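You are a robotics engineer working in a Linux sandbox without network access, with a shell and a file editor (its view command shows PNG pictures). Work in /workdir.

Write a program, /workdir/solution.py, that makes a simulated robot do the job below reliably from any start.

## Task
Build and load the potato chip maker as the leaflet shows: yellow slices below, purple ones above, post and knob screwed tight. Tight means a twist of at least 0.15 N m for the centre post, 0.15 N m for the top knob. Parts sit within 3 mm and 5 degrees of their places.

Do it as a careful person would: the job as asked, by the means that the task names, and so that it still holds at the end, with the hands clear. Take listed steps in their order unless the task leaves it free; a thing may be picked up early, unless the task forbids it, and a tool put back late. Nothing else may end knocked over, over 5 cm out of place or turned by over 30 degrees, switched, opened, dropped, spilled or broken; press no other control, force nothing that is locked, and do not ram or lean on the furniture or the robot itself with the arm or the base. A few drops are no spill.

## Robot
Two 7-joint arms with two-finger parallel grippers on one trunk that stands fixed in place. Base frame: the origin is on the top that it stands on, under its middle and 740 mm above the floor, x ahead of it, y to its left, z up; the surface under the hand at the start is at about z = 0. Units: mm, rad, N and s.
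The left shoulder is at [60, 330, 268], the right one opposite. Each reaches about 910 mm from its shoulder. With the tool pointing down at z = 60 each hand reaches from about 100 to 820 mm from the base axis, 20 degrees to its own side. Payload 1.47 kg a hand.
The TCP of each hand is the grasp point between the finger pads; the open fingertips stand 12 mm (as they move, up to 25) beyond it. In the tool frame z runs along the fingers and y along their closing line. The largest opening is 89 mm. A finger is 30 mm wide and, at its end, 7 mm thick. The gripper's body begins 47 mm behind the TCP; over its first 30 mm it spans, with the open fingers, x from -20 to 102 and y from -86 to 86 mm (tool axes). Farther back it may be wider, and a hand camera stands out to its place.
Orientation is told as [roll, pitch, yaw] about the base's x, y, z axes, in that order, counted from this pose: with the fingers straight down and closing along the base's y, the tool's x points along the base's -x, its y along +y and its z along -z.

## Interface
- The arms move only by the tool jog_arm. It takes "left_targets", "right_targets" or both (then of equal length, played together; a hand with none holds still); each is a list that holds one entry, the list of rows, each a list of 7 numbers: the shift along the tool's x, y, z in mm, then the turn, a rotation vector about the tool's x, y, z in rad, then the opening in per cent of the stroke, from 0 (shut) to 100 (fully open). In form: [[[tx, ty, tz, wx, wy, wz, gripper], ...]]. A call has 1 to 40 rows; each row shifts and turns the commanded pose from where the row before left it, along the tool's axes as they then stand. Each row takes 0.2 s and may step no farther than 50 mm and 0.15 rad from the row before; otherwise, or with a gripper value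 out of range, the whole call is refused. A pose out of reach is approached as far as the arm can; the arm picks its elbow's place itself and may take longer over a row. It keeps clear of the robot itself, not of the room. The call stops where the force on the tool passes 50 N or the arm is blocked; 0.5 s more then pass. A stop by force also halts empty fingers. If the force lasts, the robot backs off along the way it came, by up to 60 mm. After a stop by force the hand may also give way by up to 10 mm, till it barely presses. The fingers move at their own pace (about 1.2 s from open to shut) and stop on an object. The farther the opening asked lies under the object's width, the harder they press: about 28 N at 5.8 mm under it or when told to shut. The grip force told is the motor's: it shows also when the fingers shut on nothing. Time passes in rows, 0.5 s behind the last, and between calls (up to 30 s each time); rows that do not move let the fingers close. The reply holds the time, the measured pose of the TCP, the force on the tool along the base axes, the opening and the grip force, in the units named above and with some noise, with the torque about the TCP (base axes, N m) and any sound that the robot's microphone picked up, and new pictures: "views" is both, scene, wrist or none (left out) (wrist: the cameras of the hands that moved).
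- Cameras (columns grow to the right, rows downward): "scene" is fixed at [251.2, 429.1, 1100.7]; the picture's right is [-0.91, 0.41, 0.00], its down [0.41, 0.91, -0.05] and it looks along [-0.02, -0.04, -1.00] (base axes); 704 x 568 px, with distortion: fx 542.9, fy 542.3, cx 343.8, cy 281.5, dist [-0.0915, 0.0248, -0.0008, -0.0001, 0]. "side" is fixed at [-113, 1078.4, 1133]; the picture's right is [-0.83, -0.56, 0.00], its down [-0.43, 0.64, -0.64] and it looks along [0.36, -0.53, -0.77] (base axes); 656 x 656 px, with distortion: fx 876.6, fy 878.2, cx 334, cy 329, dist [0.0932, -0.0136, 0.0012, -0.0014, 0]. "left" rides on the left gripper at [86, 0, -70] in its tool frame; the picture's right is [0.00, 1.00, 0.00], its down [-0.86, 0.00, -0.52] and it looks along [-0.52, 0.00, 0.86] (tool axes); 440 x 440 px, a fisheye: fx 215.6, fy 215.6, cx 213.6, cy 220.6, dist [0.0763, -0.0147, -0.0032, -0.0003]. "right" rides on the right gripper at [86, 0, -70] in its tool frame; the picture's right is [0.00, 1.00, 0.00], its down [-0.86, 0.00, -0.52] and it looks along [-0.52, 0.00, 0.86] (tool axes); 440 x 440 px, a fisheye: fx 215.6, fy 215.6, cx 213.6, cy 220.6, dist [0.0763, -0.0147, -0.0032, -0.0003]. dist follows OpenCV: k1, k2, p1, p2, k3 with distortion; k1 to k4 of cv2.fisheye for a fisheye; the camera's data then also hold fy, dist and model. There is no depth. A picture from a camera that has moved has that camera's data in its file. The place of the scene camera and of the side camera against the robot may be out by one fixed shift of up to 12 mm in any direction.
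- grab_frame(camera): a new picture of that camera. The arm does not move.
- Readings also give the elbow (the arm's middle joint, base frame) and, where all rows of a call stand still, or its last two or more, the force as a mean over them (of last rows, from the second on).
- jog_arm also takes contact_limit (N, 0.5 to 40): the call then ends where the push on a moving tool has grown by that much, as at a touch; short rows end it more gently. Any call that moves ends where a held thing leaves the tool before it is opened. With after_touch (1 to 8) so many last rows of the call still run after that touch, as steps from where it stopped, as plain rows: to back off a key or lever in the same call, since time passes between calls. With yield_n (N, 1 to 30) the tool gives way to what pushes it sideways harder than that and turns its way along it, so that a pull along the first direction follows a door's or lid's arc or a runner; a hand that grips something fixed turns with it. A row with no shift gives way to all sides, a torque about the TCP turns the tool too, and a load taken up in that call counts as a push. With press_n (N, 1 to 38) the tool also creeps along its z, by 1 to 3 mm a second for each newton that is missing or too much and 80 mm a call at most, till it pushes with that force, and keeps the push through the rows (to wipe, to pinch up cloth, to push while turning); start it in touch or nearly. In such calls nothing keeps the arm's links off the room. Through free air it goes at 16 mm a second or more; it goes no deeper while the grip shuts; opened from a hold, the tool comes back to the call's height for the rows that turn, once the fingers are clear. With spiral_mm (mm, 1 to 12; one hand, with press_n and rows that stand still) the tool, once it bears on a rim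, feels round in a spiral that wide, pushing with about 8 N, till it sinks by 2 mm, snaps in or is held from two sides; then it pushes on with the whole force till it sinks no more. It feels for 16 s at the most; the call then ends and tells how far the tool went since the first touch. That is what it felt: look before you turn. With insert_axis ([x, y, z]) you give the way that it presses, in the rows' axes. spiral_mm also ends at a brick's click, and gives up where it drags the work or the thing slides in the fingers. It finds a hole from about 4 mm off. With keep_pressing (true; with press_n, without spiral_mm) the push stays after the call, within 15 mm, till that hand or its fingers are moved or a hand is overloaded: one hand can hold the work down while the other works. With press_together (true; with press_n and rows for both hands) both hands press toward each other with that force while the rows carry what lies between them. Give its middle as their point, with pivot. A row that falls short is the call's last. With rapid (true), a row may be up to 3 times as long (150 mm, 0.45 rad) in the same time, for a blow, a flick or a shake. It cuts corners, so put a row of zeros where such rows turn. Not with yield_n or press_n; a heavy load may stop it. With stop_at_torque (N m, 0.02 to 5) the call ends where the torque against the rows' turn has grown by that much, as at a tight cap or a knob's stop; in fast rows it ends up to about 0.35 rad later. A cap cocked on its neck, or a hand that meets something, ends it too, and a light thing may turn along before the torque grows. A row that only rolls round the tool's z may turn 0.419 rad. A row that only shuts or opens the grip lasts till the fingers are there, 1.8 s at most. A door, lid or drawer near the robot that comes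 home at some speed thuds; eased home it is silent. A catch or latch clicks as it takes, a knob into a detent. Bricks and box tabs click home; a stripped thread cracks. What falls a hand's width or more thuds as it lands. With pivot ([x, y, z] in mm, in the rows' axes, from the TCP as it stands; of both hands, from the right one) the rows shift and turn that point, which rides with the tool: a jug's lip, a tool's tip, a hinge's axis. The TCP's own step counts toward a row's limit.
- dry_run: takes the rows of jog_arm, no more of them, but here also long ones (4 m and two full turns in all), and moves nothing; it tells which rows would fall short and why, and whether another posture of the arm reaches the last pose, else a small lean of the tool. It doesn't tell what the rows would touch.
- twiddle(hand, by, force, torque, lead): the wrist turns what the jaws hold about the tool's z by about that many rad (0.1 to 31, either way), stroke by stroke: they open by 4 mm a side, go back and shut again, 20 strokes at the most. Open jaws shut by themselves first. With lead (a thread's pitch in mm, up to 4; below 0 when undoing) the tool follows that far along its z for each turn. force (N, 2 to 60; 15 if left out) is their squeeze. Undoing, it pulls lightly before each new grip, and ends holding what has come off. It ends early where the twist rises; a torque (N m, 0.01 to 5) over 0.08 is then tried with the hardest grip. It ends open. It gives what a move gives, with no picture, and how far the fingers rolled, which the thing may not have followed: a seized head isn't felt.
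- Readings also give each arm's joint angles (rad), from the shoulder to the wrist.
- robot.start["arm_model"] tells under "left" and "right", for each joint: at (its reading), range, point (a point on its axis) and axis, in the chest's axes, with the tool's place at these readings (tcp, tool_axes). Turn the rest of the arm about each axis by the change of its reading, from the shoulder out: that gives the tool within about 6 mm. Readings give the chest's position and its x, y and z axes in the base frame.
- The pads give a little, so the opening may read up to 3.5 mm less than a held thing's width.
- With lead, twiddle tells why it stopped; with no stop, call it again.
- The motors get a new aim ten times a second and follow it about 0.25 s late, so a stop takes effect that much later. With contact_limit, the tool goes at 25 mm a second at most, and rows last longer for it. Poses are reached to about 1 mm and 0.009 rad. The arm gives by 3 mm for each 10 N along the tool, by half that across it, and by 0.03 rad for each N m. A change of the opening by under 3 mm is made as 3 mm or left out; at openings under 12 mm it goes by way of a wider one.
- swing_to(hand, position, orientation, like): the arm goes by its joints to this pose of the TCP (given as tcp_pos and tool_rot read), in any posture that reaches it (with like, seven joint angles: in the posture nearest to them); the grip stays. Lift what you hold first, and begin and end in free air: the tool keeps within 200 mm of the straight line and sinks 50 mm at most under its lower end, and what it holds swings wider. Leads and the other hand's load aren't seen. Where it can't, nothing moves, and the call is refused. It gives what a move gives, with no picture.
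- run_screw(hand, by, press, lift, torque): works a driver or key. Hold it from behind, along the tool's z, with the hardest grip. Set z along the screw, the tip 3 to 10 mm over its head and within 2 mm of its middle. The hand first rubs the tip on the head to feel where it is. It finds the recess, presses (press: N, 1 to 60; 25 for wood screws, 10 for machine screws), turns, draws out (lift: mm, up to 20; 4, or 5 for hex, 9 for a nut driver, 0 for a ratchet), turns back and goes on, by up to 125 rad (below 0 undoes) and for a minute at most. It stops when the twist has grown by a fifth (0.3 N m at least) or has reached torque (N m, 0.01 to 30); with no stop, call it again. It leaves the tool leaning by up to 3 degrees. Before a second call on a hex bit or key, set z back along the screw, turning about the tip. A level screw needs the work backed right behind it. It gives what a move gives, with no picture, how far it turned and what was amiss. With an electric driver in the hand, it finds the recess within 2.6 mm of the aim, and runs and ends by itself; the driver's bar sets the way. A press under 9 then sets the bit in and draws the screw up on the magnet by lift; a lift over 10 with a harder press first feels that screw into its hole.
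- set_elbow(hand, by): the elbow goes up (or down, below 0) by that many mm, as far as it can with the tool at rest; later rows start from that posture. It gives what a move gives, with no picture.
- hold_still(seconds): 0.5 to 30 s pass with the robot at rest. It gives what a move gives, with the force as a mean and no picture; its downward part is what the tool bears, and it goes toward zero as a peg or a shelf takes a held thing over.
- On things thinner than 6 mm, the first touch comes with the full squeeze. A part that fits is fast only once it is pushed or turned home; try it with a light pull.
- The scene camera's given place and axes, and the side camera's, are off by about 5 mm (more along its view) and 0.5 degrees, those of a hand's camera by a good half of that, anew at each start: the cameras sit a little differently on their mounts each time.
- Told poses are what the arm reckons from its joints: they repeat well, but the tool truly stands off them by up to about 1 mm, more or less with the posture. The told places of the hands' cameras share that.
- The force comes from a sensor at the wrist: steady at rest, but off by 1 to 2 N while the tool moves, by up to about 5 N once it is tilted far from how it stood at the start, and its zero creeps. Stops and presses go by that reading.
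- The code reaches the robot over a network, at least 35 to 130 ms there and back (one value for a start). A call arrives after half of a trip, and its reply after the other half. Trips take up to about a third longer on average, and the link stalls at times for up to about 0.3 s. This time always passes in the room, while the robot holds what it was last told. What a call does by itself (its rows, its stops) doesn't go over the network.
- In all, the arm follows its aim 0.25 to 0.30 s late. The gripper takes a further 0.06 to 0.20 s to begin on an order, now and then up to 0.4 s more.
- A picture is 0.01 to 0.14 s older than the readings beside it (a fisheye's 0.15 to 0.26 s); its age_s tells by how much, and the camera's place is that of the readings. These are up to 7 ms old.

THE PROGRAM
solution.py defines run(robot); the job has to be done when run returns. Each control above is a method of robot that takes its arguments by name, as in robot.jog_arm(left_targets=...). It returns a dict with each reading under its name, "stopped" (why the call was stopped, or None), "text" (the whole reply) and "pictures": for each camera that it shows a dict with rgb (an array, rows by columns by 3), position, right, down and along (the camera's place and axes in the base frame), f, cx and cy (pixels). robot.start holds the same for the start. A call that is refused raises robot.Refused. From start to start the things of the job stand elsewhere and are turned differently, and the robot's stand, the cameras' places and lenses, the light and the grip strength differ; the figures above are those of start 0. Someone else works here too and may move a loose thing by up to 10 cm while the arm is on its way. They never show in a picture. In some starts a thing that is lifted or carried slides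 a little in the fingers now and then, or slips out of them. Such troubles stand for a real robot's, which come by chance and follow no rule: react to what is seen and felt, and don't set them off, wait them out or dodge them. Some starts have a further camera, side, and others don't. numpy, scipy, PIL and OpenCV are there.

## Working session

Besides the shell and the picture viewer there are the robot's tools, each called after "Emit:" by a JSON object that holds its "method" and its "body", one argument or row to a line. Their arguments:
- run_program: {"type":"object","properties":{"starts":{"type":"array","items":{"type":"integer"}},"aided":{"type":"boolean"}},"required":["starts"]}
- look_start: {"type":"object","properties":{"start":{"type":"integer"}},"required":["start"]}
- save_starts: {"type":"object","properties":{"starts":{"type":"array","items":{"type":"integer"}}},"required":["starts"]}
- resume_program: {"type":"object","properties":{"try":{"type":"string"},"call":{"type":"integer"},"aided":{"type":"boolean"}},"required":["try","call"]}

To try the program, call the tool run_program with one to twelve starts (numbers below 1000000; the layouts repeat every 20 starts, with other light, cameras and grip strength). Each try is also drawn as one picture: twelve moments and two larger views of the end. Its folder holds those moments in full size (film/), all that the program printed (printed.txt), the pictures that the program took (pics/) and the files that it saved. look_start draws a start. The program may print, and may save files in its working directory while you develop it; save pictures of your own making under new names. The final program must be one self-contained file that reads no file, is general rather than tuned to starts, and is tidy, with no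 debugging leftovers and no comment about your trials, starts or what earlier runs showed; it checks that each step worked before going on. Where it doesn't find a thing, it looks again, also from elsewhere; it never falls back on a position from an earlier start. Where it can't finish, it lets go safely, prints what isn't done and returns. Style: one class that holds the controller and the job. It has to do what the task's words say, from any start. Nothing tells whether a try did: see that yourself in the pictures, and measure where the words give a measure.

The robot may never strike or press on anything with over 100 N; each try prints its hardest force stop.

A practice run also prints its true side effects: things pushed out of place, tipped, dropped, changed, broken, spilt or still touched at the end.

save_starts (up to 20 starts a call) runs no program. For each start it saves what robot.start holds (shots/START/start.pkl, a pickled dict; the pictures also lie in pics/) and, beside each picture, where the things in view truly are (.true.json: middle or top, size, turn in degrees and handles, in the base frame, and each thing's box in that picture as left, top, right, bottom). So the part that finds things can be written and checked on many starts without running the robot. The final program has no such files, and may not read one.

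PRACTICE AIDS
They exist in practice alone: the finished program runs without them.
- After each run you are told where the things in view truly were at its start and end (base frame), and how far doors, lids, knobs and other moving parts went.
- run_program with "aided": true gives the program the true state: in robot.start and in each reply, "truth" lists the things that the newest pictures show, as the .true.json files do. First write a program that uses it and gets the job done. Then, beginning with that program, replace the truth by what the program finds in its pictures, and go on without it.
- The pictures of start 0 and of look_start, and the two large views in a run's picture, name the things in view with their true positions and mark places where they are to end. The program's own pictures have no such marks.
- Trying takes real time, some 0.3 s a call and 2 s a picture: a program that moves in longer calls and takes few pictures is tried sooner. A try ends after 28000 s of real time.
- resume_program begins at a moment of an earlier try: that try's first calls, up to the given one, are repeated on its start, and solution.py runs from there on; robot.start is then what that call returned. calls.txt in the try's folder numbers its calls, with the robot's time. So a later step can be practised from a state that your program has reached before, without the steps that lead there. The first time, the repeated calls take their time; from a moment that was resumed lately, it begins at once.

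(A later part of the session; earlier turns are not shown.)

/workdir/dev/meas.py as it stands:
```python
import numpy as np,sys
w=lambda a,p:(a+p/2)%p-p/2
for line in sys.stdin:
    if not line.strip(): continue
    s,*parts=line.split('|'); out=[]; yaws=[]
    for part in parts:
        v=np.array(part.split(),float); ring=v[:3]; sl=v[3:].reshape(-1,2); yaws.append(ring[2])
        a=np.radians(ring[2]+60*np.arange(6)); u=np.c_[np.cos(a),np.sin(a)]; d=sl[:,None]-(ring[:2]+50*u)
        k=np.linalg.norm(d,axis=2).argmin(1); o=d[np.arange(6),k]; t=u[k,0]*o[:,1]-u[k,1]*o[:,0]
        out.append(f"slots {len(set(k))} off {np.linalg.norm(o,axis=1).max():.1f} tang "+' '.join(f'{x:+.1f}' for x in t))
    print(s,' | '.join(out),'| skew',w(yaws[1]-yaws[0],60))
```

Emit:
{"method": "run_program", "body": {
  "starts": [1030,1031,1032,1033,1034,1035,1036,1037,1038,1039]
}}

```text
start 1030: the program ran to its end; ended at 978 s after 605 calls; force stops 0; side effects: none; picture: runs/136_start1030/film.png
truly, at the start (base frame, mm): drip dish middle [288.0, 358.0, 21.0], turned 31.0 degrees; slotted ring middle [177.0, -52.0, 13.0], turned -92.0 degrees; yellow potato slice middle [165.0, 613.0, 28.0], turned -89.0 degrees; yellow potato slice middle [209.0, 614.0, 28.0], turned -89.0 degrees; yellow potato slice middle [253.0, 615.0, 28.0], turned -89.0 degrees; yellow potato slice middle [297.0, 616.0, 28.0], turned -89.0 degrees; yellow potato slice middle [341.0, 616.0, 28.0], turned -89.0 degrees; yellow potato slice middle [385.0, 617.0, 28.0], turned -89.0 degrees; slotted ring middle [331.0, 32.0, 13.0], turned -92.0 degrees; purple potato slice middle [163.0, 693.0, 28.0], turned -89.0 degrees; purple potato slice middle [207.0, 694.0, 28.0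], turned -89.0 degrees; purple potato slice middle [251.0, 695.0, 28.0], turned -89.0 degrees; purple potato slice middle [295.0, 696.0, 28.0], turned -89.0 degrees; purple potato slice middle [339.0, 696.0, 28.0], turned -89.0 degrees; purple potato slice middle [383.0, 697.0, 28.0], turned -89.0 degrees; centre post middle [340.0, -99.0, 49.0], turned 88.0 degrees
truly, at the end (base frame, mm): drip dish middle [288.0, 358.0, 21.0], turned 32.0 degrees; slotted ring middle [288.0, 357.0, 95.0], turned -83.0 degrees; yellow potato slice middle [336.0, 338.0, 35.0], turned 157.0 degrees; yellow potato slice middle [328.0, 388.0, 35.0], turned -143.0 degrees; yellow potato slice middle [294.0, 307.0, 35.0], turned 97.0 degrees; yellow potato slice middle [282.0, 409.0, 35.0], turned -83.0 degrees; yellow potato slice middle [247.0, 326.0, 35.0], turned -143.0 degrees; yellow potato slice middle [241.0, 378.0, 35.0], turned 157.0 degrees; slotted ring middle [288.0, 358.0, 19.0], turned -23.0 degrees; purple potato slice middle [329.0, 387.0, 111.0], turned -143.0 degrees; purple potato slice middle [335.0, 337.0, 111.0], turned 157.0 degrees; purple potato slice middle [294.0, 306.0, 111.0], turned 97.0 degrees; purple potato slice middle [283.0, 408.0, 111.0], turned -83.0 degrees; purple potato slice middle [243.0, 377.0, 111.0], turned 157.0 degrees; purple potato slice middle [249.0, 328.0, 111.0], turned -143.0 degrees; top knob middle [288.0, 358.0, 118.0], turned 131.0 degrees
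The post is tight at 0.29 N m.
The knob is tight at 0.32 N m.

start 1031: the program ran to its end; ended at 950 s after 616 calls; force stops 0; side effects: none; picture: runs/136_start1031/film.png
truly, at the start (base frame, mm): drip dish middle [340.0, 137.0, 21.0], turned 78.0 degrees; slotted ring middle [234.0, -412.0, 13.0], turned -87.0 degrees; yellow potato slice middle [225.0, 325.0, 28.0], turned -88.0 degrees; yellow potato slice middle [269.0, 326.0, 28.0], turned -88.0 degrees; yellow potato slice middle [313.0, 328.0, 28.0], turned -88.0 degrees; yellow potato slice middle [357.0, 329.0, 28.0], turned -88.0 degrees; yellow potato slice middle [401.0, 331.0, 28.0], turned -88.0 degrees; yellow potato slice middle [445.0, 332.0, 28.0], turned -88.0 degrees; slotted ring middle [380.0, -316.0, 13.0], turned -87.0 degrees; purple potato slice middle [223.0, 405.0, 28.0], turned -88.0 degrees; purple potato slice middle [267.0, 406.0, 28.0], turned -88.0 degrees; purple potato slice middle [311.0, 408.0, 28.0], turned -88.0 degrees; purple potato slice middle [355.0, 409.0, 28.0], turned -88.0 degrees; purple potato slice middle [399.0, 411.0, 28.0], turned -88.0 degrees; purple potato slice middle [443.0, 412.0, 28.0], turned -88.0 degrees; centre post middle [401.0, -445.0, 49.0], turned 93.0 degrees
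truly, at the end (base frame, mm): drip dish middle [340.0, 137.0, 21.0], turned 78.0 degrees; slotted ring middle [340.0, 138.0, 19.0], turned -5.0 degrees; yellow potato slice middle [391.0, 133.0, 35.0], turned 176.0 degrees; yellow potato slice middle [362.0, 92.0, 35.0], turned -64.0 degrees; yellow potato slice middle [368.0, 178.0, 35.0], turned 55.0 degrees; yellow potato slice middle [313.0, 97.0, 35.0], turned -125.0 degrees; yellow potato slice middle [318.0, 184.0, 35.0], turned -64.0 degrees; yellow potato slice middle [290.0, 143.0, 35.0], turned -5.0 degrees; slotted ring middle [340.0, 136.0, 95.0], turned -64.0 degrees; purple potato slice middle [362.0, 93.0, 111.0], turned 116.0 degrees; purple potato slice middle [389.0, 133.0, 111.0], turned 176.0 degrees; purple potato slice middle [312.0, 94.0, 111.0], turned 56.0 degrees; purple potato slice middle [368.0, 179.0, 111.0], turned -124.0 degrees; purple potato slice middle [292.0, 140.0, 111.0], turned 176.0 degrees; purple potato slice middle [319.0, 181.0, 111.0], turned 116.0 degrees; top knob middle [340.0, 137.0, 118.0], turned 141.0 degrees
The post is tight at 0.32 N m.
The knob is tight at 0.29 N m.

start 1032: the program ran to its end; ended at 980 s after 625 calls; force stops 0; side effects: none; picture: runs/136_start1032/film.png
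truly, at the start (base frame, mm): drip dish middle [328.0, 284.0, 21.0], turned 170.0 degrees; slotted ring middle [267.0, -201.0, 13.0], turned -97.0 degrees; yellow potato slice middle [232.0, 568.0, 28.0], turned -96.0 degrees; yellow potato slice middle [276.0, 563.0, 28.0], turned -96.0 degrees; yellow potato slice middle [320.0, 559.0, 28.0], turned -96.0 degrees; yellow potato slice middle [364.0, 554.0, 28.0], turned -96.0 degrees; yellow potato slice middle [408.0, 550.0, 28.0], turned -96.0 degrees; yellow potato slice middle [451.0, 546.0, 28.0], turned -96.0 degrees; slotted ring middle [426.0, -129.0, 13.0], turned -97.0 degrees; purple potato slice middle [240.0, 647.0, 28.0], turned -96.0 degrees; purple potato slice middle [284.0, 643.0, 28.0], turned -96.0 degrees; purple potato slice middle [328.0, 638.0, 28.0], turned -96.0 degrees; purple potato slice middle [372.0, 634.0, 28.0], turned -96.0 degrees; purple potato slice middle [416.0, 630.0, 28.0], turned -96.0 degrees; purple potato slice middle [459.0, 625.0, 28.0], turned -96.0 degrees; centre post middle [426.0, -260.0, 49.0], turned 83.0 degrees
truly, at the end (base frame, mm): drip dish middle [328.0, 285.0, 21.0], turned 170.0 degrees; slotted ring middle [329.0, 284.0, 95.0], turned -36.0 degrees; yellow potato slice middle [368.0, 255.0, 35.0], turned 142.0 degrees; yellow potato slice middle [375.0, 305.0, 35.0], turned -157.0 degrees; yellow potato slice middle [322.0, 235.0, 35.0], turned 83.0 degrees; yellow potato slice middle [334.0, 336.0, 35.0], turned -97.0 degrees; yellow potato slice middle [283.0, 266.0, 35.0], turned -157.0 degrees; yellow potato slice middle [290.0, 314.0, 35.0], turned 143.0 degrees; slotted ring middle [328.0, 285.0, 19.0], turned -37.0 degrees; purple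 potato slice middle [370.0, 254.0, 111.0], turned 144.0 degrees; purple potato slice middle [375.0, 305.0, 111.0], turned -157.0 degrees; purple potato slice middle [323.0, 233.0, 111.0], turned 84.0 degrees; purple potato slice middle [334.0, 335.0, 111.0], turned -96.0 degrees; purple potato slice middle [281.0, 263.0, 111.0], turned -156.0 degrees; purple potato slice middle [289.0, 313.0, 111.0], turned 143.0 degrees; centre post middle [328.0, 285.0, 72.0], turned 133.0 degrees
The post is tight at 0.35 N m.
The knob is tight at 0.30 N m.
Setback: the purple slice slipped out of the fingers.
Setback: the fingers met something on their way round the purple slice.

start 1033: the program ran to its end; ended at 917 s after 579 calls; force stops 0; side effects: none; picture: runs/136_start1033/film.png
truly, at the start (base frame, mm): drip dish middle [332.0, 117.0, 21.0], turned -17.0 degrees; slotted ring middle [226.0, -305.0, 13.0], turned -91.0 degrees; yellow potato slice middle [230.0, 373.0, 28.0], turned -75.0 degrees; yellow potato slice middle [273.0, 384.0, 28.0], turned -75.0 degrees; yellow potato slice middle [315.0, 395.0, 28.0], turned -75.0 degrees; yellow potato slice middle [358.0, 407.0, 28.0], turned -75.0 degrees; yellow potato slice middle [400.0, 418.0, 28.0], turned -75.0 degrees; yellow potato slice middle [443.0, 429.0, 28.0], turned -75.0 degrees; slotted ring middle [378.0, -218.0, 13.0], turned -91.0 degrees; purple potato slice middle [210.0, 450.0, 28.0], turned -75.0 degrees; purple potato slice middle [252.0, 461.0, 28.0], turned -75.0 degrees; purple potato slice middle [295.0, 473.0, 28.0], turned -75.0 degrees; purple potato slice middle [337.0, 484.0, 28.0], turned -75.0 degrees; purple potato slice middle [380.0, 495.0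, 28.0], turned -75.0 degrees; purple potato slice middle [422.0, 507.0, 28.0], turned -75.0 degrees; centre post middle [390.0, -348.0, 49.0], turned 89.0 degrees
truly, at the end (base frame, mm): drip dish middle [332.0, 117.0, 21.0], turned -17.0 degrees; slotted ring middle [332.0, 116.0, 19.0], turned -64.0 degrees; yellow potato slice middle [353.0, 72.0, 35.0], turned 116.0 degrees; yellow potato slice middle [380.0, 112.0, 35.0], turned -5.0 degrees; yellow potato slice middle [305.0, 76.0, 35.0], turned -124.0 degrees; yellow potato slice middle [360.0, 158.0, 35.0], turned 56.0 degrees; yellow potato slice middle [283.0, 119.0, 35.0], turned -4.0 degrees; yellow potato slice middle [310.0, 161.0, 35.0], turned -64.0 degrees; slotted ring middle [333.0, 117.0, 95.0], turned -60.0 degrees; purple potato slice middle [357.0, 76.0, 111.0], turned 120.0 degrees; purple potato slice middle [384.0, 117.0, 111.0], turned 180.0 degrees; purple potato slice middle [308.0, 73.0, 111.0], turned 60.0 degrees; purple potato slice middle [358.0, 161.0, 111.0], turned -120.0 degrees; purple potato slice middle [283.0, 117.0, 111.0], turned -180.0 degrees; purple potato slice middle [309.0, 160.0, 111.0], turned 120.0 degrees; centre post middle [332.0, 117.0, 72.0], turned 138.0 degrees
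The post is tight at 0.31 N m.
The knob is tight at 0.31 N m.

start 1034: the program ran to its end; ended at 1004 s after 616 calls; force stops 0; side effects: none; picture: runs/136_start1034/film.png
truly, at the start (base frame, mm): drip dish middle [328.0, 3.0, 21.0], turned -93.0 degrees; slotted ring middle [236.0, -413.0, 13.0], turned -90.0 degrees; yellow potato slice middle [240.0, 294.0, 28.0], turned -85.0 degrees; yellow potato slice middle [284.0, 298.0, 28.0], turned -85.0 degrees; yellow potato slice middle [328.0, 302.0, 28.0], turned -85.0 degrees; yellow potato slice middle [372.0, 306.0, 28.0], turned -85.0 degrees; yellow potato slice middle [416.0, 310.0, 28.0], turned -85.0 degrees; yellow potato slice middle [459.0, 314.0, 28.0], turned -85.0 degrees; slotted ring middle [385.0, -322.0, 13.0], turned -90.0 degrees; purple potato slice middle [233.0, 374.0, 28.0], turned -85.0 degrees; purple potato slice middle [277.0, 378.0, 28.0], turned -85.0 degrees; purple potato slice middle [321.0, 382.0, 28.0], turned -85.0 degrees; purple potato slice middle [365.0, 386.0, 28.0], turned -85.0 degrees; purple potato slice middle [408.0, 390.0, 28.0], turned -85.0 degrees; purple potato slice middle [452.0, 394.0, 28.0], turned -85.0 degrees; centre post middle [401.0, -452.0, 49.0], turned 90.0 degrees
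truly, at the end (base frame, mm): drip dish middle [328.0, 3.0, 21.0], turned -93.0 degrees; slotted ring middle [328.0, 2.0, 19.0], turned -20.0 degrees; yellow potato slice middle [337.0, -47.0, 35.0], turned -80.0 degrees; yellow potato slice middle [374.0, -14.0, 35.0], turned -20.0 degrees; yellow potato slice middle [365.0, 34.0, 35.0], turned 40.0 degrees; yellow potato slice middle [291.0, -30.0, 35.0], turned -140.0 degrees; yellow potato slice middle [281.0, 19.0, 35.0], turned -20.0 degrees; yellow potato slice middle [319.0, 51.0, 35.0], turned -80.0 degrees; slotted ring middle [327.0, 3.0, 95.0], turned -18.0 degrees; purple potato slice middle [338.0, -48.0, 111.0], turned -78.0 degrees; purple potato slice middle [375.0, -12.0, 111.0], turned 161.0 degrees; purple potato slice middle [290.0, -31.0, 111.0], turned 41.0 degrees; purple potato slice middle [365.0, 38.0, 111.0], turned -138.0 degrees; purple potato slice middle [281.0, 18.0, 111.0], turned 162.0 degrees; purple potato slice middle [316.0, 51.0, 111.0], turned 102.0 degrees; centre post middle [328.0, 3.0, 72.0], turned 170.0 degrees
The post is tight at 0.35 N m.
The knob is tight at 0.28 N m.
Setback: the purple slice slipped out of the fingers.

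start 1035: the program ran to its end; ended at 1074 s after 676 calls; force stops 0; side effects: none; picture: runs/136_start1035/film.png
truly, at the start (base frame, mm): drip dish middle [348.0, 321.0, 21.0], turned -76.0 degrees; slotted ring middle [248.0, -60.0, 13.0], turned -92.0 degrees; yellow potato slice middle [234.0, 613.0, 28.0], turned -97.0 degrees; yellow potato slice middle [278.0, 608.0, 28.0], turned -97.0 degrees; yellow potato slice middle [322.0, 602.0, 28.0], turned -97.0 degrees; yellow potato slice middle [365.0, 597.0, 28.0], turned -97.0 degrees; yellow potato slice middle [409.0, 592.0, 28.0], turned -97.0 degrees; yellow potato slice middle [453.0, 587.0, 28.0], turned -97.0 degrees; slotted ring middle [402.0, 25.0, 13.0], turned -92.0 degrees; purple potato slice middle [244.0, 692.0, 28.0], turned -97.0 degrees; purple potato slice middle [287.0, 687.0, 28.0], turned -97.0 degrees; purple potato slice middle [331.0, 682.0, 28.0], turned -97.0 degrees; purple potato slice middle [375.0, 677.0, 28.0], turned -97.0 degrees; purple potato slice middle [419.0, 671.0, 28.0], turned -97.0 degrees; purple potato slice middle [462.0, 666.0, 28.0], turned -97.0 degrees; centre post middle [412.0, -105.0, 49.0], turned 88.0 degrees
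truly, at the end (base frame, mm): drip dish middle [348.0, 322.0, 21.0], turned -76.0 degrees; slotted ring middle [349.0, 322.0, 95.0], turned -31.0 degrees; yellow potato slice middle [392.0, 296.0, 35.0], turned 149.0 degrees; yellow potato slice middle [394.0, 348.0, 35.0], turned -151.0 degrees; yellow potato slice middle [348.0, 273.0, 35.0], turned 89.0 degrees; yellow potato slice middle [349.0, 373.0, 35.0], turned -91.0 degrees; yellow potato slice middle [306.0, 298.0, 35.0], turned -151.0 degrees; yellow potato slice middle [306.0, 347.0, 35.0], turned 149.0 degrees; slotted ring middle [348.0, 322.0, 19.0], turned -31.0 degrees; purple potato slice middle [393.0, 296.0, 111.0], turned 149.0 degrees; purple potato slice middle [394.0, 348.0, 111.0], turned 29.0 degrees; purple potato slice middle [348.0, 272.0, 111.0], turned 89.0 degrees; purple potato slice middle [349.0, 373.0, 111.0], turned -91.0 degrees; purple potato slice middle [306.0, 297.0, 111.0], turned -151.0 degrees; purple potato slice middle [306.0, 347.0, 111.0], turned 149.0 degrees; centre post middle [348.0, 322.0, 72.0], turned 137.0 degrees
Setback: the ring slipped out of the fingers.
Setback: the yellow slice slipped out of the fingers.
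The post is tight at 0.34 N m.
The knob is tight at 0.32 N m.
Setback: the purple slice slipped out of the fingers.

start 1036: the program ran to its end; ended at 869 s after 565 calls; force stops 0; side effects: none; picture: runs/136_start1036/film.png
truly, at the start (base frame, mm): drip dish middle [286.0, 307.0, 21.0], turned -11.0 degrees; slotted ring middle [167.0, -130.0, 13.0], turned -88.0 degrees; yellow potato slice middle [179.0, 522.0, 28.0], turned -81.0 degrees; yellow potato slice middle [222.0, 529.0, 28.0], turned -81.0 degrees; yellow potato slice middle [266.0, 536.0, 28.0], turned -81.0 degrees; yellow potato slice middle [309.0, 543.0, 28.0], turned -81.0 degrees; yellow potato slice middle [353.0, 550.0, 28.0], turned -81.0 degrees; yellow potato slice middle [396.0, 557.0, 28.0], turned -81.0 degrees; slotted ring middle [315.0, -36.0, 13.0], turned -88.0 degrees; purple potato slice middle [166.0, 601.0, 28.0], turned -81.0 degrees; purple potato slice middle [210.0, 608.0, 28.0], turned -81.0 degrees; purple potato slice middle [253.0, 615.0, 28.0], turned -81.0 degrees; purple potato slice middle [297.0, 622.0, 28.0], turned -81.0 degrees; purple potato slice middle [340.0, 629.0, 28.0], turned -81.0 degrees; purple potato slice middle [383.0, 636.0, 28.0], turned -81.0 degrees; centre post middle [334.0, -165.0, 49.0], turned 92.0 degrees
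truly, at the end (base frame, mm): drip dish middle [285.0, 307.0, 21.0], turned -11.0 degrees; slotted ring middle [284.0, 307.0, 95.0], turned -95.0 degrees; yellow potato slice middle [327.0, 279.0, 35.0], turned 145.0 degrees; yellow potato slice middle [332.0, 330.0, 35.0], turned -155.0 degrees; yellow potato slice middle [280.0, 256.0, 35.0], turned 85.0 degrees; yellow potato slice middle [290.0, 358.0, 35.0], turned -95.0 degrees; yellow potato slice middle [241.0, 288.0, 35.0], turned -155.0 degrees; yellow potato slice middle [243.0, 337.0, 35.0], turned 145.0 degrees; slotted ring middle [285.0, 307.0, 19.0], turned -35.0 degrees; purple potato slice middle [326.0, 278.0, 111.0], turned 145.0 degrees; purple potato slice middle [330.0, 329.0, 111.0], turned -156.0 degrees; purple potato slice middle [280.0, 256.0, 111.0], turned 85.0 degrees; purple potato slice middle [288.0, 358.0, 111.0], turned -95.0 degrees; purple potato slice middle [239.0, 287.0, 111.0], turned -155.0 degrees; purple potato slice middle [244.0, 336.0, 111.0], turned 145.0 degrees; centre post middle [285.0, 307.0, 72.0], turned 143.0 degrees
The post is tight at 0.35 N m.
The knob is tight at 0.28 N m.

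start 1037: the program ran to its end; ended at 936 s after 573 calls; force stops 0; side effects: none; picture: runs/136_start1037/film.png
truly, at the start (base frame, mm): drip dish middle [362.0, -145.0, 21.0], turned -93.0 degrees; slotted ring middle [225.0, -593.0, 13.0], turned -83.0 degrees; yellow potato slice middle [232.0, 170.0, 28.0], turned -99.0 degrees; yellow potato slice middle [276.0, 163.0, 28.0], turned -99.0 degrees; yellow potato slice middle [319.0, 156.0, 28.0], turned -99.0 degrees; yellow potato slice middle [363.0, 149.0, 28.0], turned -99.0 degrees; yellow potato slice middle [406.0, 142.0, 28.0], turned -99.0 degrees; yellow potato slice middle [450.0, 135.0, 28.0], turned -99.0 degrees; slotted ring middle [363.0, -486.0, 13.0], turned -83.0 degrees; purple potato slice middle [245.0, 249.0, 28.0], turned -99.0 degrees; purple potato slice middle [289.0, 242.0, 28.0], turned -99.0 degrees; purple potato slice middle [332.0, 235.0, 28.0], turned -99.0 degrees; purple potato slice middle [375.0, 228.0, 28.0], turned -99.0 degrees; purple potato slice middle [419.0, 221.0, 28.0], turned -99.0 degrees; purple potato slice middle [462.0, 214.0, 28.0], turned -99.0 degrees; centre post middle [393.0, -613.0, 49.0], turned 97.0 degrees
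truly, at the end (base frame, mm): drip dish middle [362.0, -145.0, 21.0], turned -93.0 degrees; slotted ring middle [362.0, -145.0, 19.0], turned -27.0 degrees; yellow potato slice middle [365.0, -193.0, 35.0], turned -86.0 degrees; yellow potato slice middle [406.0, -166.0, 35.0], turned -27.0 degrees; yellow potato slice middle [320.0, -172.0, 35.0], turned 33.0 degrees; yellow potato slice middle [403.0, -117.0, 35.0], turned 34.0 degrees; yellow potato slice middle [318.0, -122.0, 35.0], turned -26.0 degrees; yellow potato slice middle [360.0, -96.0, 35.0], turned -86.0 degrees; slotted ring middle [362.0, -146.0, 95.0], turned -31.0 degrees; purple potato slice middle [403.0, -171.0, 111.0], turned -31.0 degrees; purple potato slice middle [362.0, -194.0, 111.0], turned -91.0 degrees; purple potato slice middle [405.0, -122.0, 111.0], turned 28.0 degrees; purple potato slice middle [318.0, -170.0, 111.0], turned 28.0 degrees; purple potato slice middle [364.0, -94.0, 111.0], turned -91.0 degrees; purple potato slice middle [318.0, -118.0, 111.0], turned -32.0 degrees; centre post middle [362.0, -145.0, 72.0], turned 147.0 degrees
The post is tight at 0.29 N m.
The knob is tight at 0.29 N m.
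Not done: lining up the rings' slots, for the knob has taken the upper ring along.

start 1038: the program ran to its end; ended at 964 s after 597 calls; force stops 0; side effects: none; picture: runs/136_start1038/film.png
truly, at the start (base frame, mm): drip dish middle [343.0, 99.0, 21.0], turned 169.0 degrees; slotted ring middle [255.0, -406.0, 13.0], turned -92.0 degrees; yellow potato slice middle [244.0, 330.0, 28.0], turned -86.0 degrees; yellow potato slice middle [288.0, 333.0, 28.0], turned -86.0 degrees; yellow potato slice middle [332.0, 337.0, 28.0], turned -86.0 degrees; yellow potato slice middle [375.0, 340.0, 28.0], turned -86.0 degrees; yellow potato slice middle [419.0, 343.0, 28.0], turned -86.0 degrees; yellow potato slice middle [463.0, 347.0, 28.0], turned -86.0 degrees; slotted ring middle [407.0, -321.0, 13.0], turned -92.0 degrees; purple potato slice middle [238.0, 410.0, 28.0], turned -86.0 degrees; purple potato slice middle [282.0, 413.0, 28.0], turned -86.0 degrees; purple potato slice middle [326.0, 417.0, 28.0], turned -86.0 degrees; purple potato slice middle [369.0, 420.0, 28.0], turned -86.0 degrees; purple potato slice middle [413.0, 423.0, 28.0], turned -86.0 degrees; purple potato slice middle [457.0, 426.0, 28.0], turned -86.0 degrees; centre post middle [418.0, -451.0, 49.0], turned 88.0 degrees
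truly, at the end (base frame, mm): drip dish middle [343.0, 99.0, 21.0], turned 170.0 degrees; slotted ring middle [343.0, 100.0, 19.0], turned -9.0 degrees; yellow potato slice middle [392.0, 93.0, 35.0], turned 171.0 degrees; yellow potato slice middle [361.0, 55.0, 35.0], turned -69.0 degrees; yellow potato slice middle [312.0, 62.0, 35.0], turned -129.0 degrees; yellow potato slice middle [374.0, 139.0, 35.0], turned 51.0 degrees; yellow potato slice middle [293.0, 109.0, 35.0], turned -9.0 degrees; yellow potato slice middle [326.0, 146.0, 35.0], turned -69.0 degrees; slotted ring middle [343.0, 100.0, 95.0], turned -8.0 degrees; purple potato slice middle [361.0, 55.0, 111.0], turned 112.0 degrees; purple potato slice middle [393.0, 93.0, 111.0], turned 171.0 degrees; purple potato slice middle [311.0, 60.0, 111.0], turned 51.0 degrees; purple potato slice middle [374.0, 140.0, 111.0], turned -128.0 degrees; purple potato slice middle [293.0, 108.0, 111.0], turned 171.0 degrees; purple potato slice middle [325.0, 145.0, 111.0], turned 112.0 degrees; centre post middle [343.0, 99.0, 72.0], turned 169.0 degrees
The post is tight at 0.30 N m.
The knob is tight at 0.30 N m.

start 1039: the program ran to its end; ended at 1192 s after 811 calls; force stops 0; side effects: none; picture: runs/136_start1039/film.png
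truly, at the start (base frame, mm): drip dish middle [324.0, 249.0, 21.0], turned 168.0 degrees; slotted ring middle [233.0, -208.0, 13.0], turned -94.0 degrees; yellow potato slice middle [232.0, 548.0, 28.0], turned -84.0 degrees; yellow potato slice middle [275.0, 553.0, 28.0], turned -84.0 degrees; yellow potato slice middle [319.0, 557.0, 28.0], turned -84.0 degrees; yellow potato slice middle [363.0, 562.0, 28.0], turned -84.0 degrees; yellow potato slice middle [407.0, 566.0, 28.0], turned -84.0 degrees; yellow potato slice middle [450.0, 571.0, 28.0], turned -84.0 degrees; slotted ring middle [390.0, -129.0, 13.0], turned -94.0 degrees; purple potato slice middle [223.0, 628.0, 28.0], turned -84.0 degrees; purple potato slice middle [267.0, 632.0, 28.0], turned -84.0 degrees; purple potato slice middle [311.0, 637.0, 28.0], turned -84.0 degrees; purple potato slice middle [355.0, 641.0, 28.0], turned -84.0 degrees; purple potato slice middle [399.0, 646.0, 28.0], turned -84.0 degrees; purple potato slice middle [442.0, 650.0, 28.0], turned -84.0 degrees; centre post middle [395.0, -260.0, 49.0], turned 86.0 degrees
truly, at the end (base frame, mm): drip dish middle [320.0, 248.0, 21.0], turned -179.0 degrees; slotted ring middle [321.0, 247.0, 95.0], turned -27.0 degrees; yellow potato slice middle [363.0, 221.0, 35.0], turned 150.0 degrees; yellow potato slice middle [365.0, 270.0, 35.0], turned -152.0 degrees; yellow potato slice middle [319.0, 198.0, 35.0], turned 90.0 degrees; yellow potato slice middle [323.0, 297.0, 35.0], turned -91.0 degrees; yellow potato slice middle [277.0, 223.0, 35.0], turned -153.0 degrees; yellow potato slice middle [280.0, 273.0, 35.0], turned 148.0 degrees; slotted ring middle [321.0, 247.0, 19.0], turned -32.0 degrees; purple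 potato slice middle [365.0, 224.0, 111.0], turned 152.0 degrees; purple potato slice middle [364.0, 274.0, 111.0], turned -147.0 degrees; purple potato slice middle [323.0, 197.0, 111.0], turned 92.0 degrees; purple potato slice middle [318.0, 295.0, 111.0], turned 92.0 degrees; purple potato slice middle [281.0, 221.0, 111.0], turned -149.0 degrees; purple potato slice middle [278.0, 269.0, 111.0], turned 153.0 degrees; centre post middle [320.0, 248.0, 72.0], turned 120.0 degrees
Setback: the post is not tight on its seat.
Setback: the post is not tight on its seat.
Setback: the post is not tight on its seat.
The post is tight at 0.35 N m.
Setback: the ring is not where it was put.
The knob is tight at 0.29 N m.
Setback: the slice did not go into its slot.
Setback: the slice did not go into its slot.
Setback: the slice did not go into its slot.
Setback: the purple slice slipped out of the fingers.
```

```bash
cd /workdir && python3 dev/meas.py <<'EOF'
1030|288 358 -23 336 338 328 388 294 307 282 409 247 326 241 378|288 357 -83 329 387 335 337 294 306 283 408 243 377 249 328
1031|340 138 -5 391 133 362 92 368 178 313 97 318 184 290 143|340 136 -64 362 93 389 133 312 94 368 179 292 140 319 181
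1032|328 285 -37 368 255 375 305 322 235 334 336 283 266 290 314|329 284 -36 370 254 375 305 323 233 334 335 281 263 289 313
1033|332 116 -64 353 72 380 112 305 76 360 158 283 119 310 161|333 117 -60 357 76 384 117 308 73 358 161 283 117 309 160
1034|328 2 -20 337 -47 374 -14 365 34 291 -30 281 19 319 51|327 3 -18 338 -48 375 -12 290 -31 365 38 281 18 316 51
1035|348 322 -31 392 296 394 348 348 273 349 373 306 298 306 347|349 322 -31 393 296 394 348 348 272 349 373 306 297 306 347
1036|285 307 -35 327 279 332 330 280 256 290 358 241 288 243 337|284 307 -95 326 278 330 329 280 256 288 358 239 287 244 336
1037|362 -145 -27 365 -193 406 -166 320 -172 403 -117 318 -122 360 -96|362 -146 -31 403 -171 362 -194 405 -122 318 -170 364 -94 318 -118
1038|343 100 -9 392 93 361 55 312 62 374 139 293 109 326 146|343 100 -8 361 55 393 93 311 60 374 140 293 108 325 145
1039|321 247 -32 363 221 365 270 319 198 323 297 277 223 280 273|321 247 -27 365 224 364 274 323 197 318 295 281 221 278 269
EOF
ls runs/136_start1039/pics | wc -l; ls runs/136_start1039/pics | tr '\n' ' '; cat dev/mk.sh; cat dev/h_stage.py; ls dev
```

```text
1030 slots 6 off 2.2 tang +0.3 -0.1 -0.3 -0.3 +0.9 -0.0 | slots 6 off 1.8 tang -0.7 -0.0 -0.3 -1.3 -0.8 -0.3 | skew 0.0
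1031 slots 6 off 1.7 tang -0.5 +0.5 +0.0 +1.4 +0.5 -0.6 | slots 6 off 1.9 tang +0.9 +0.4 +0.3 +0.8 -0.6 -0.9 | skew 1.0
1032 slots 6 off 2.2 tang +0.1 +0.0 +0.1 +0.3 -0.1 -0.3 | slots 6 off 2.4 tang -0.2 +0.5 -0.6 +0.4 -0.3 +0.0 | skew 1.0
1033 slots 6 off 1.9 tang -0.4 -0.6 -0.0 +0.3 +0.4 +0.0 | slots 6 off 2.5 tang +0.3 +0.0 +0.3 +0.3 -0.0 -0.7 | skew 4.0
1034 slots 6 off 1.5 tang +0.4 +0.7 +0.7 +0.7 +0.1 +0.4 | slots 6 off 2.2 tang +0.2 +0.6 +0.5 +0.6 -0.1 +0.8 | skew 2.0
1035 slots 6 off 2.9 tang +0.4 +0.4 +0.9 -0.1 +0.6 +0.2 | slots 6 off 2.2 tang +0.4 +0.9 -0.1 +0.9 +1.0 +0.7 | skew 0.0
1036 slots 6 off 2.5 tang +1.2 +1.0 -0.5 -0.5 -1.4 -0.5 | slots 6 off 1.2 tang +0.3 +0.5 +0.5 +0.5 -0.9 -0.8 | skew 0.0
1037 slots 6 off 2.0 tang +0.5 +1.3 -0.2 +1.2 -0.5 -0.6 | slots 6 off 2.5 tang -0.3 +0.8 +0.1 -0.3 -1.1 -1.3 | skew -4.0
1038 slots 6 off 1.7 tang +0.8 +0.7 -0.2 +0.5 -1.1 -0.6 | slots 6 off 1.5 tang -0.2 +0.0 -0.6 +0.2 -1.0 -0.2 | skew 1.0
1039 slots 6 off 1.5 tang +0.2 -0.3 -0.3 -0.3 +0.5 -0.3 | slots 6 off 2.3 tang -0.5 -0.8 -0.6 +0.5 +0.0 -0.1 | skew 5.0
198
000_left.json 000_left.png 000_right.json 000_right.png 000_scene.json 000_scene.png 000_side.json 000_side.png 001_left.json 001_left.png 002_right.json 002_right.png 009_left.json 009_left.png 012_left.json 012_left.png 026_left.json 026_left.png 033_left.json 033_left.png 048_left.json 048_left.png 049_left.json 049_left.png 053_left.json 053_left.png 056_left.json 056_left.png 059_left.json 059_left.png 072_left.json 072_left.png 085_left.json 085_left.png 099_left.json 099_left.png 108_left.json 108_left.png 118_left.json 118_left.png 127_left.json 127_left.png 137_left.json 137_left.png 149_left.json 149_left.png 158_left.json 158_left.png 171_left.json 171_left.png 182_left.json 182_left.png 192_left.json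 192_left.png 196_left.json 196_left.png 199_left.json 199_left.png 203_left.json 203_left.png 214_left.json 214_left.png 221_left.json 221_left.png 234_left.json 234_left.png 237_left.json 237_left.png 240_left.json 240_left.png 297_left.json 297_left.png 301_left.json 301_left.png 304_left.json 304_left.png 306_left.json 306_left.png 324_left.json 324_left.png 329_left.json 329_left.png 332_left.json 332_left.png 334_left.json 334_left.png 349_left.json 349_left.png 353_left.json 353_left.png 356_left.json 356_left.png 358_left.json 358_left.png 375_left.json 375_left.png 379_left.json 379_left.png 384_left.json 384_left.png 394_left.json 394_left.png 408_left.json 408_left.png 412_left.json 412_left.png 415_left.json 415_left.png 419_left.json 419_left.png 426_left.json 426_left.png 437_left.json 437_left.png 453_left.json 453_left.png 465_left.json 465_left.png 469_left.json 469_left.png 484_left.json 484_left.png 489_left.json 489_left.png 500_left.json 500_left.png 506_left.json 506_left.png 520_left.json 520_left.png 523_left.json 523_left.png 527_left.json 527_left.png 536_left.json 536_left.png 542_left.json 542_left.png 549_left.json 549_left.png 552_left.json 552_left.png 554_left.json 554_left.png 655_left.json 655_left.png 659_left.json 659_left.png 663_left.json 663_left.png 667_left.json 667_left.png 671_left.json 671_left.png 680_right.json 680_right.png 683_right.json 683_right.png 691_left.json 691_left.png 694_left.json 694_left.png 705_left.json 705_left.png 716_left.json 716_left.png 731_left.json 731_left.png 742_left.json 742_left.png 748_left.json 748_left.png 760_left.json 760_left.png 772_left.json 772_left.png 783_left.json 783_left.png 792_left.json 792_left.png 804_left.json 804_left.png 816_left.json 816_left.png 822_left.json 822_left.png 831_left.json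 831_left.png 842_left.json 842_left.png 844_left.json 844_left.png 847_left.json 847_left.png 858_left.json 858_left.png 871_left.json 871_left.png #!/bin/sh
cd /workdir/dev; cat p1_head.py p2_vis.py p3_job.py p4_dev.py $1 > ../solution.py; python3 -m py_compile ../solution.py


def dev_hook(job):
    spy = job.robot
    def summary(tag):
        seen = {}
        for camera in [c for c in ('scene', 'side', 'left', 'right') if c in spy.start['pictures']]:
            for t in spy.r.grab_frame(camera=camera)['truth']: seen[t['name'][:6], round(t['centre'][0] / 8), round(t['centre'][1] / 8), t['centre'][2]] = t
        T = list(seen.values()); Y = {}
        for t in T:
            if 'yellow' in t['name']:
                Y[min(range(6), key=lambda k: flat(job.slot(0, k)[0] - t['centre']))] = t['tilt']
        rings = [t['yaw'] for t in sorted((t for t in T if 'ring' in t['name'] and t['centre'][2] > 15), key=lambda t: t['centre'][2])]
        print(tag, ' '.join(str(Y.get(k, '-')) for k in range(6)), 'skew %d' % wrap(rings[1] - rings[0], 60) if len(rings) == 2 else '')
    put_ring, slip_on, screw_on, run, log = job.put_ring, job.slip_on, job.screw_on, job.run, job.log
    def ring(tier):
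        put_ring(tier)
    def slip(tier, yaws, depth, **k):
        kind = job.held.kind; yaw = slip_on(tier, yaws, depth, **k)
        if tier: summary(kind + ' on')
        return yaw
    def screw(kind):
        screw_on(kind)
    def whole():
        run(); summary('end'); print('seen', *leans)
    leans = []
    def note(*w):
        log(*w)
        if w[0] == 'covered': leans.append(f'{w[2][0]}{w[4]:.0f}')
    job.put_ring, job.slip_on, job.screw_on, job.run, job.log = ring, slip, screw, whole, note
_bare.py
_curve.py
_e.py
_h.py
_h2.py
_h3.py
_h4.py
_h5.py
_h6.py
_k.py
_k2.py
_m.py
_r22.py
_r714.py
_r816.py
_res.py
_rigid.py
_skew.py
_tilt.py
ba.pkl
ba.py
base.py
cam.py
drag.py
e1.py
e2.py
e3.py
e4.py
e70.py
e71.py
e72.py
e73.py
ed1.py
ed2.py
ed3.py
ed4.py
ed5.py
ed6.py
ed7.py
ed8.py
ed9.py
ends.py
ends_data.txt
ends_v6.png
ev.sh
final.py
final_v1.py
final_v10.py
final_v2.py
final_v3.py
final_v4.py
final_v5.py
final_v6.py
final_v7.py
final_v8.py
final_v9.py
fing.py
h_cov.py
h_cov2.py
h_doubt.py
h_drop.py
h_end.py
h_line.py
h_pinch.py
h_probe.py
h_rim.py
h_stage.py
h_swing.py
h_tip.py
inh.py
lat.py
lib.py
m900.py
m910.py
meas.py
mk.sh
p1_head.py
p2_v1.bak
p2_v2.bak
p2_v4.bak
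p2_v7.bak
p2_v8.bak
p2_v9.bak
p2_vis.py
p3_job.py
p3_lineup.bak
p3_lineup2.bak
p3_v1.bak
p3_v10.bak
p3_v11.bak
p3_v12.bak
p3_v2.bak
p3_v3.bak
p3_v4.bak
p3_v5.bak
p3_v6.bak
p3_v7.bak
p3_v8.bak
p3_v9.bak
p4_dev.py
probe.py
probe2.py
probe3.py
probe4.py
probe5.py
res.py
s507.png
sheet.py
sl.py
stray.py
strokes.py
sw.py
t1.py
t10.py
t11.py
t12.py
t13.py
t14.py
t2.py
t20.py
t21.py
t22.py
t23.py
t24.py
t25.py
t26.py
t27.py
t3.py
t30.py
t31.py
t32.py
t33.py
t4.py
t40.py
t41.py
t42.py
t5.py
t50.py
t6.py
t7.py
t714.py
t8.py
t816.py
t9.py
tw.py
w1.py
x1.py
x2.py
x3.py
x4.py
x_tip.py
x_tip2.py
x_tip3.py
x_tip4.py
x_tip5.py
x_tip6.py
```

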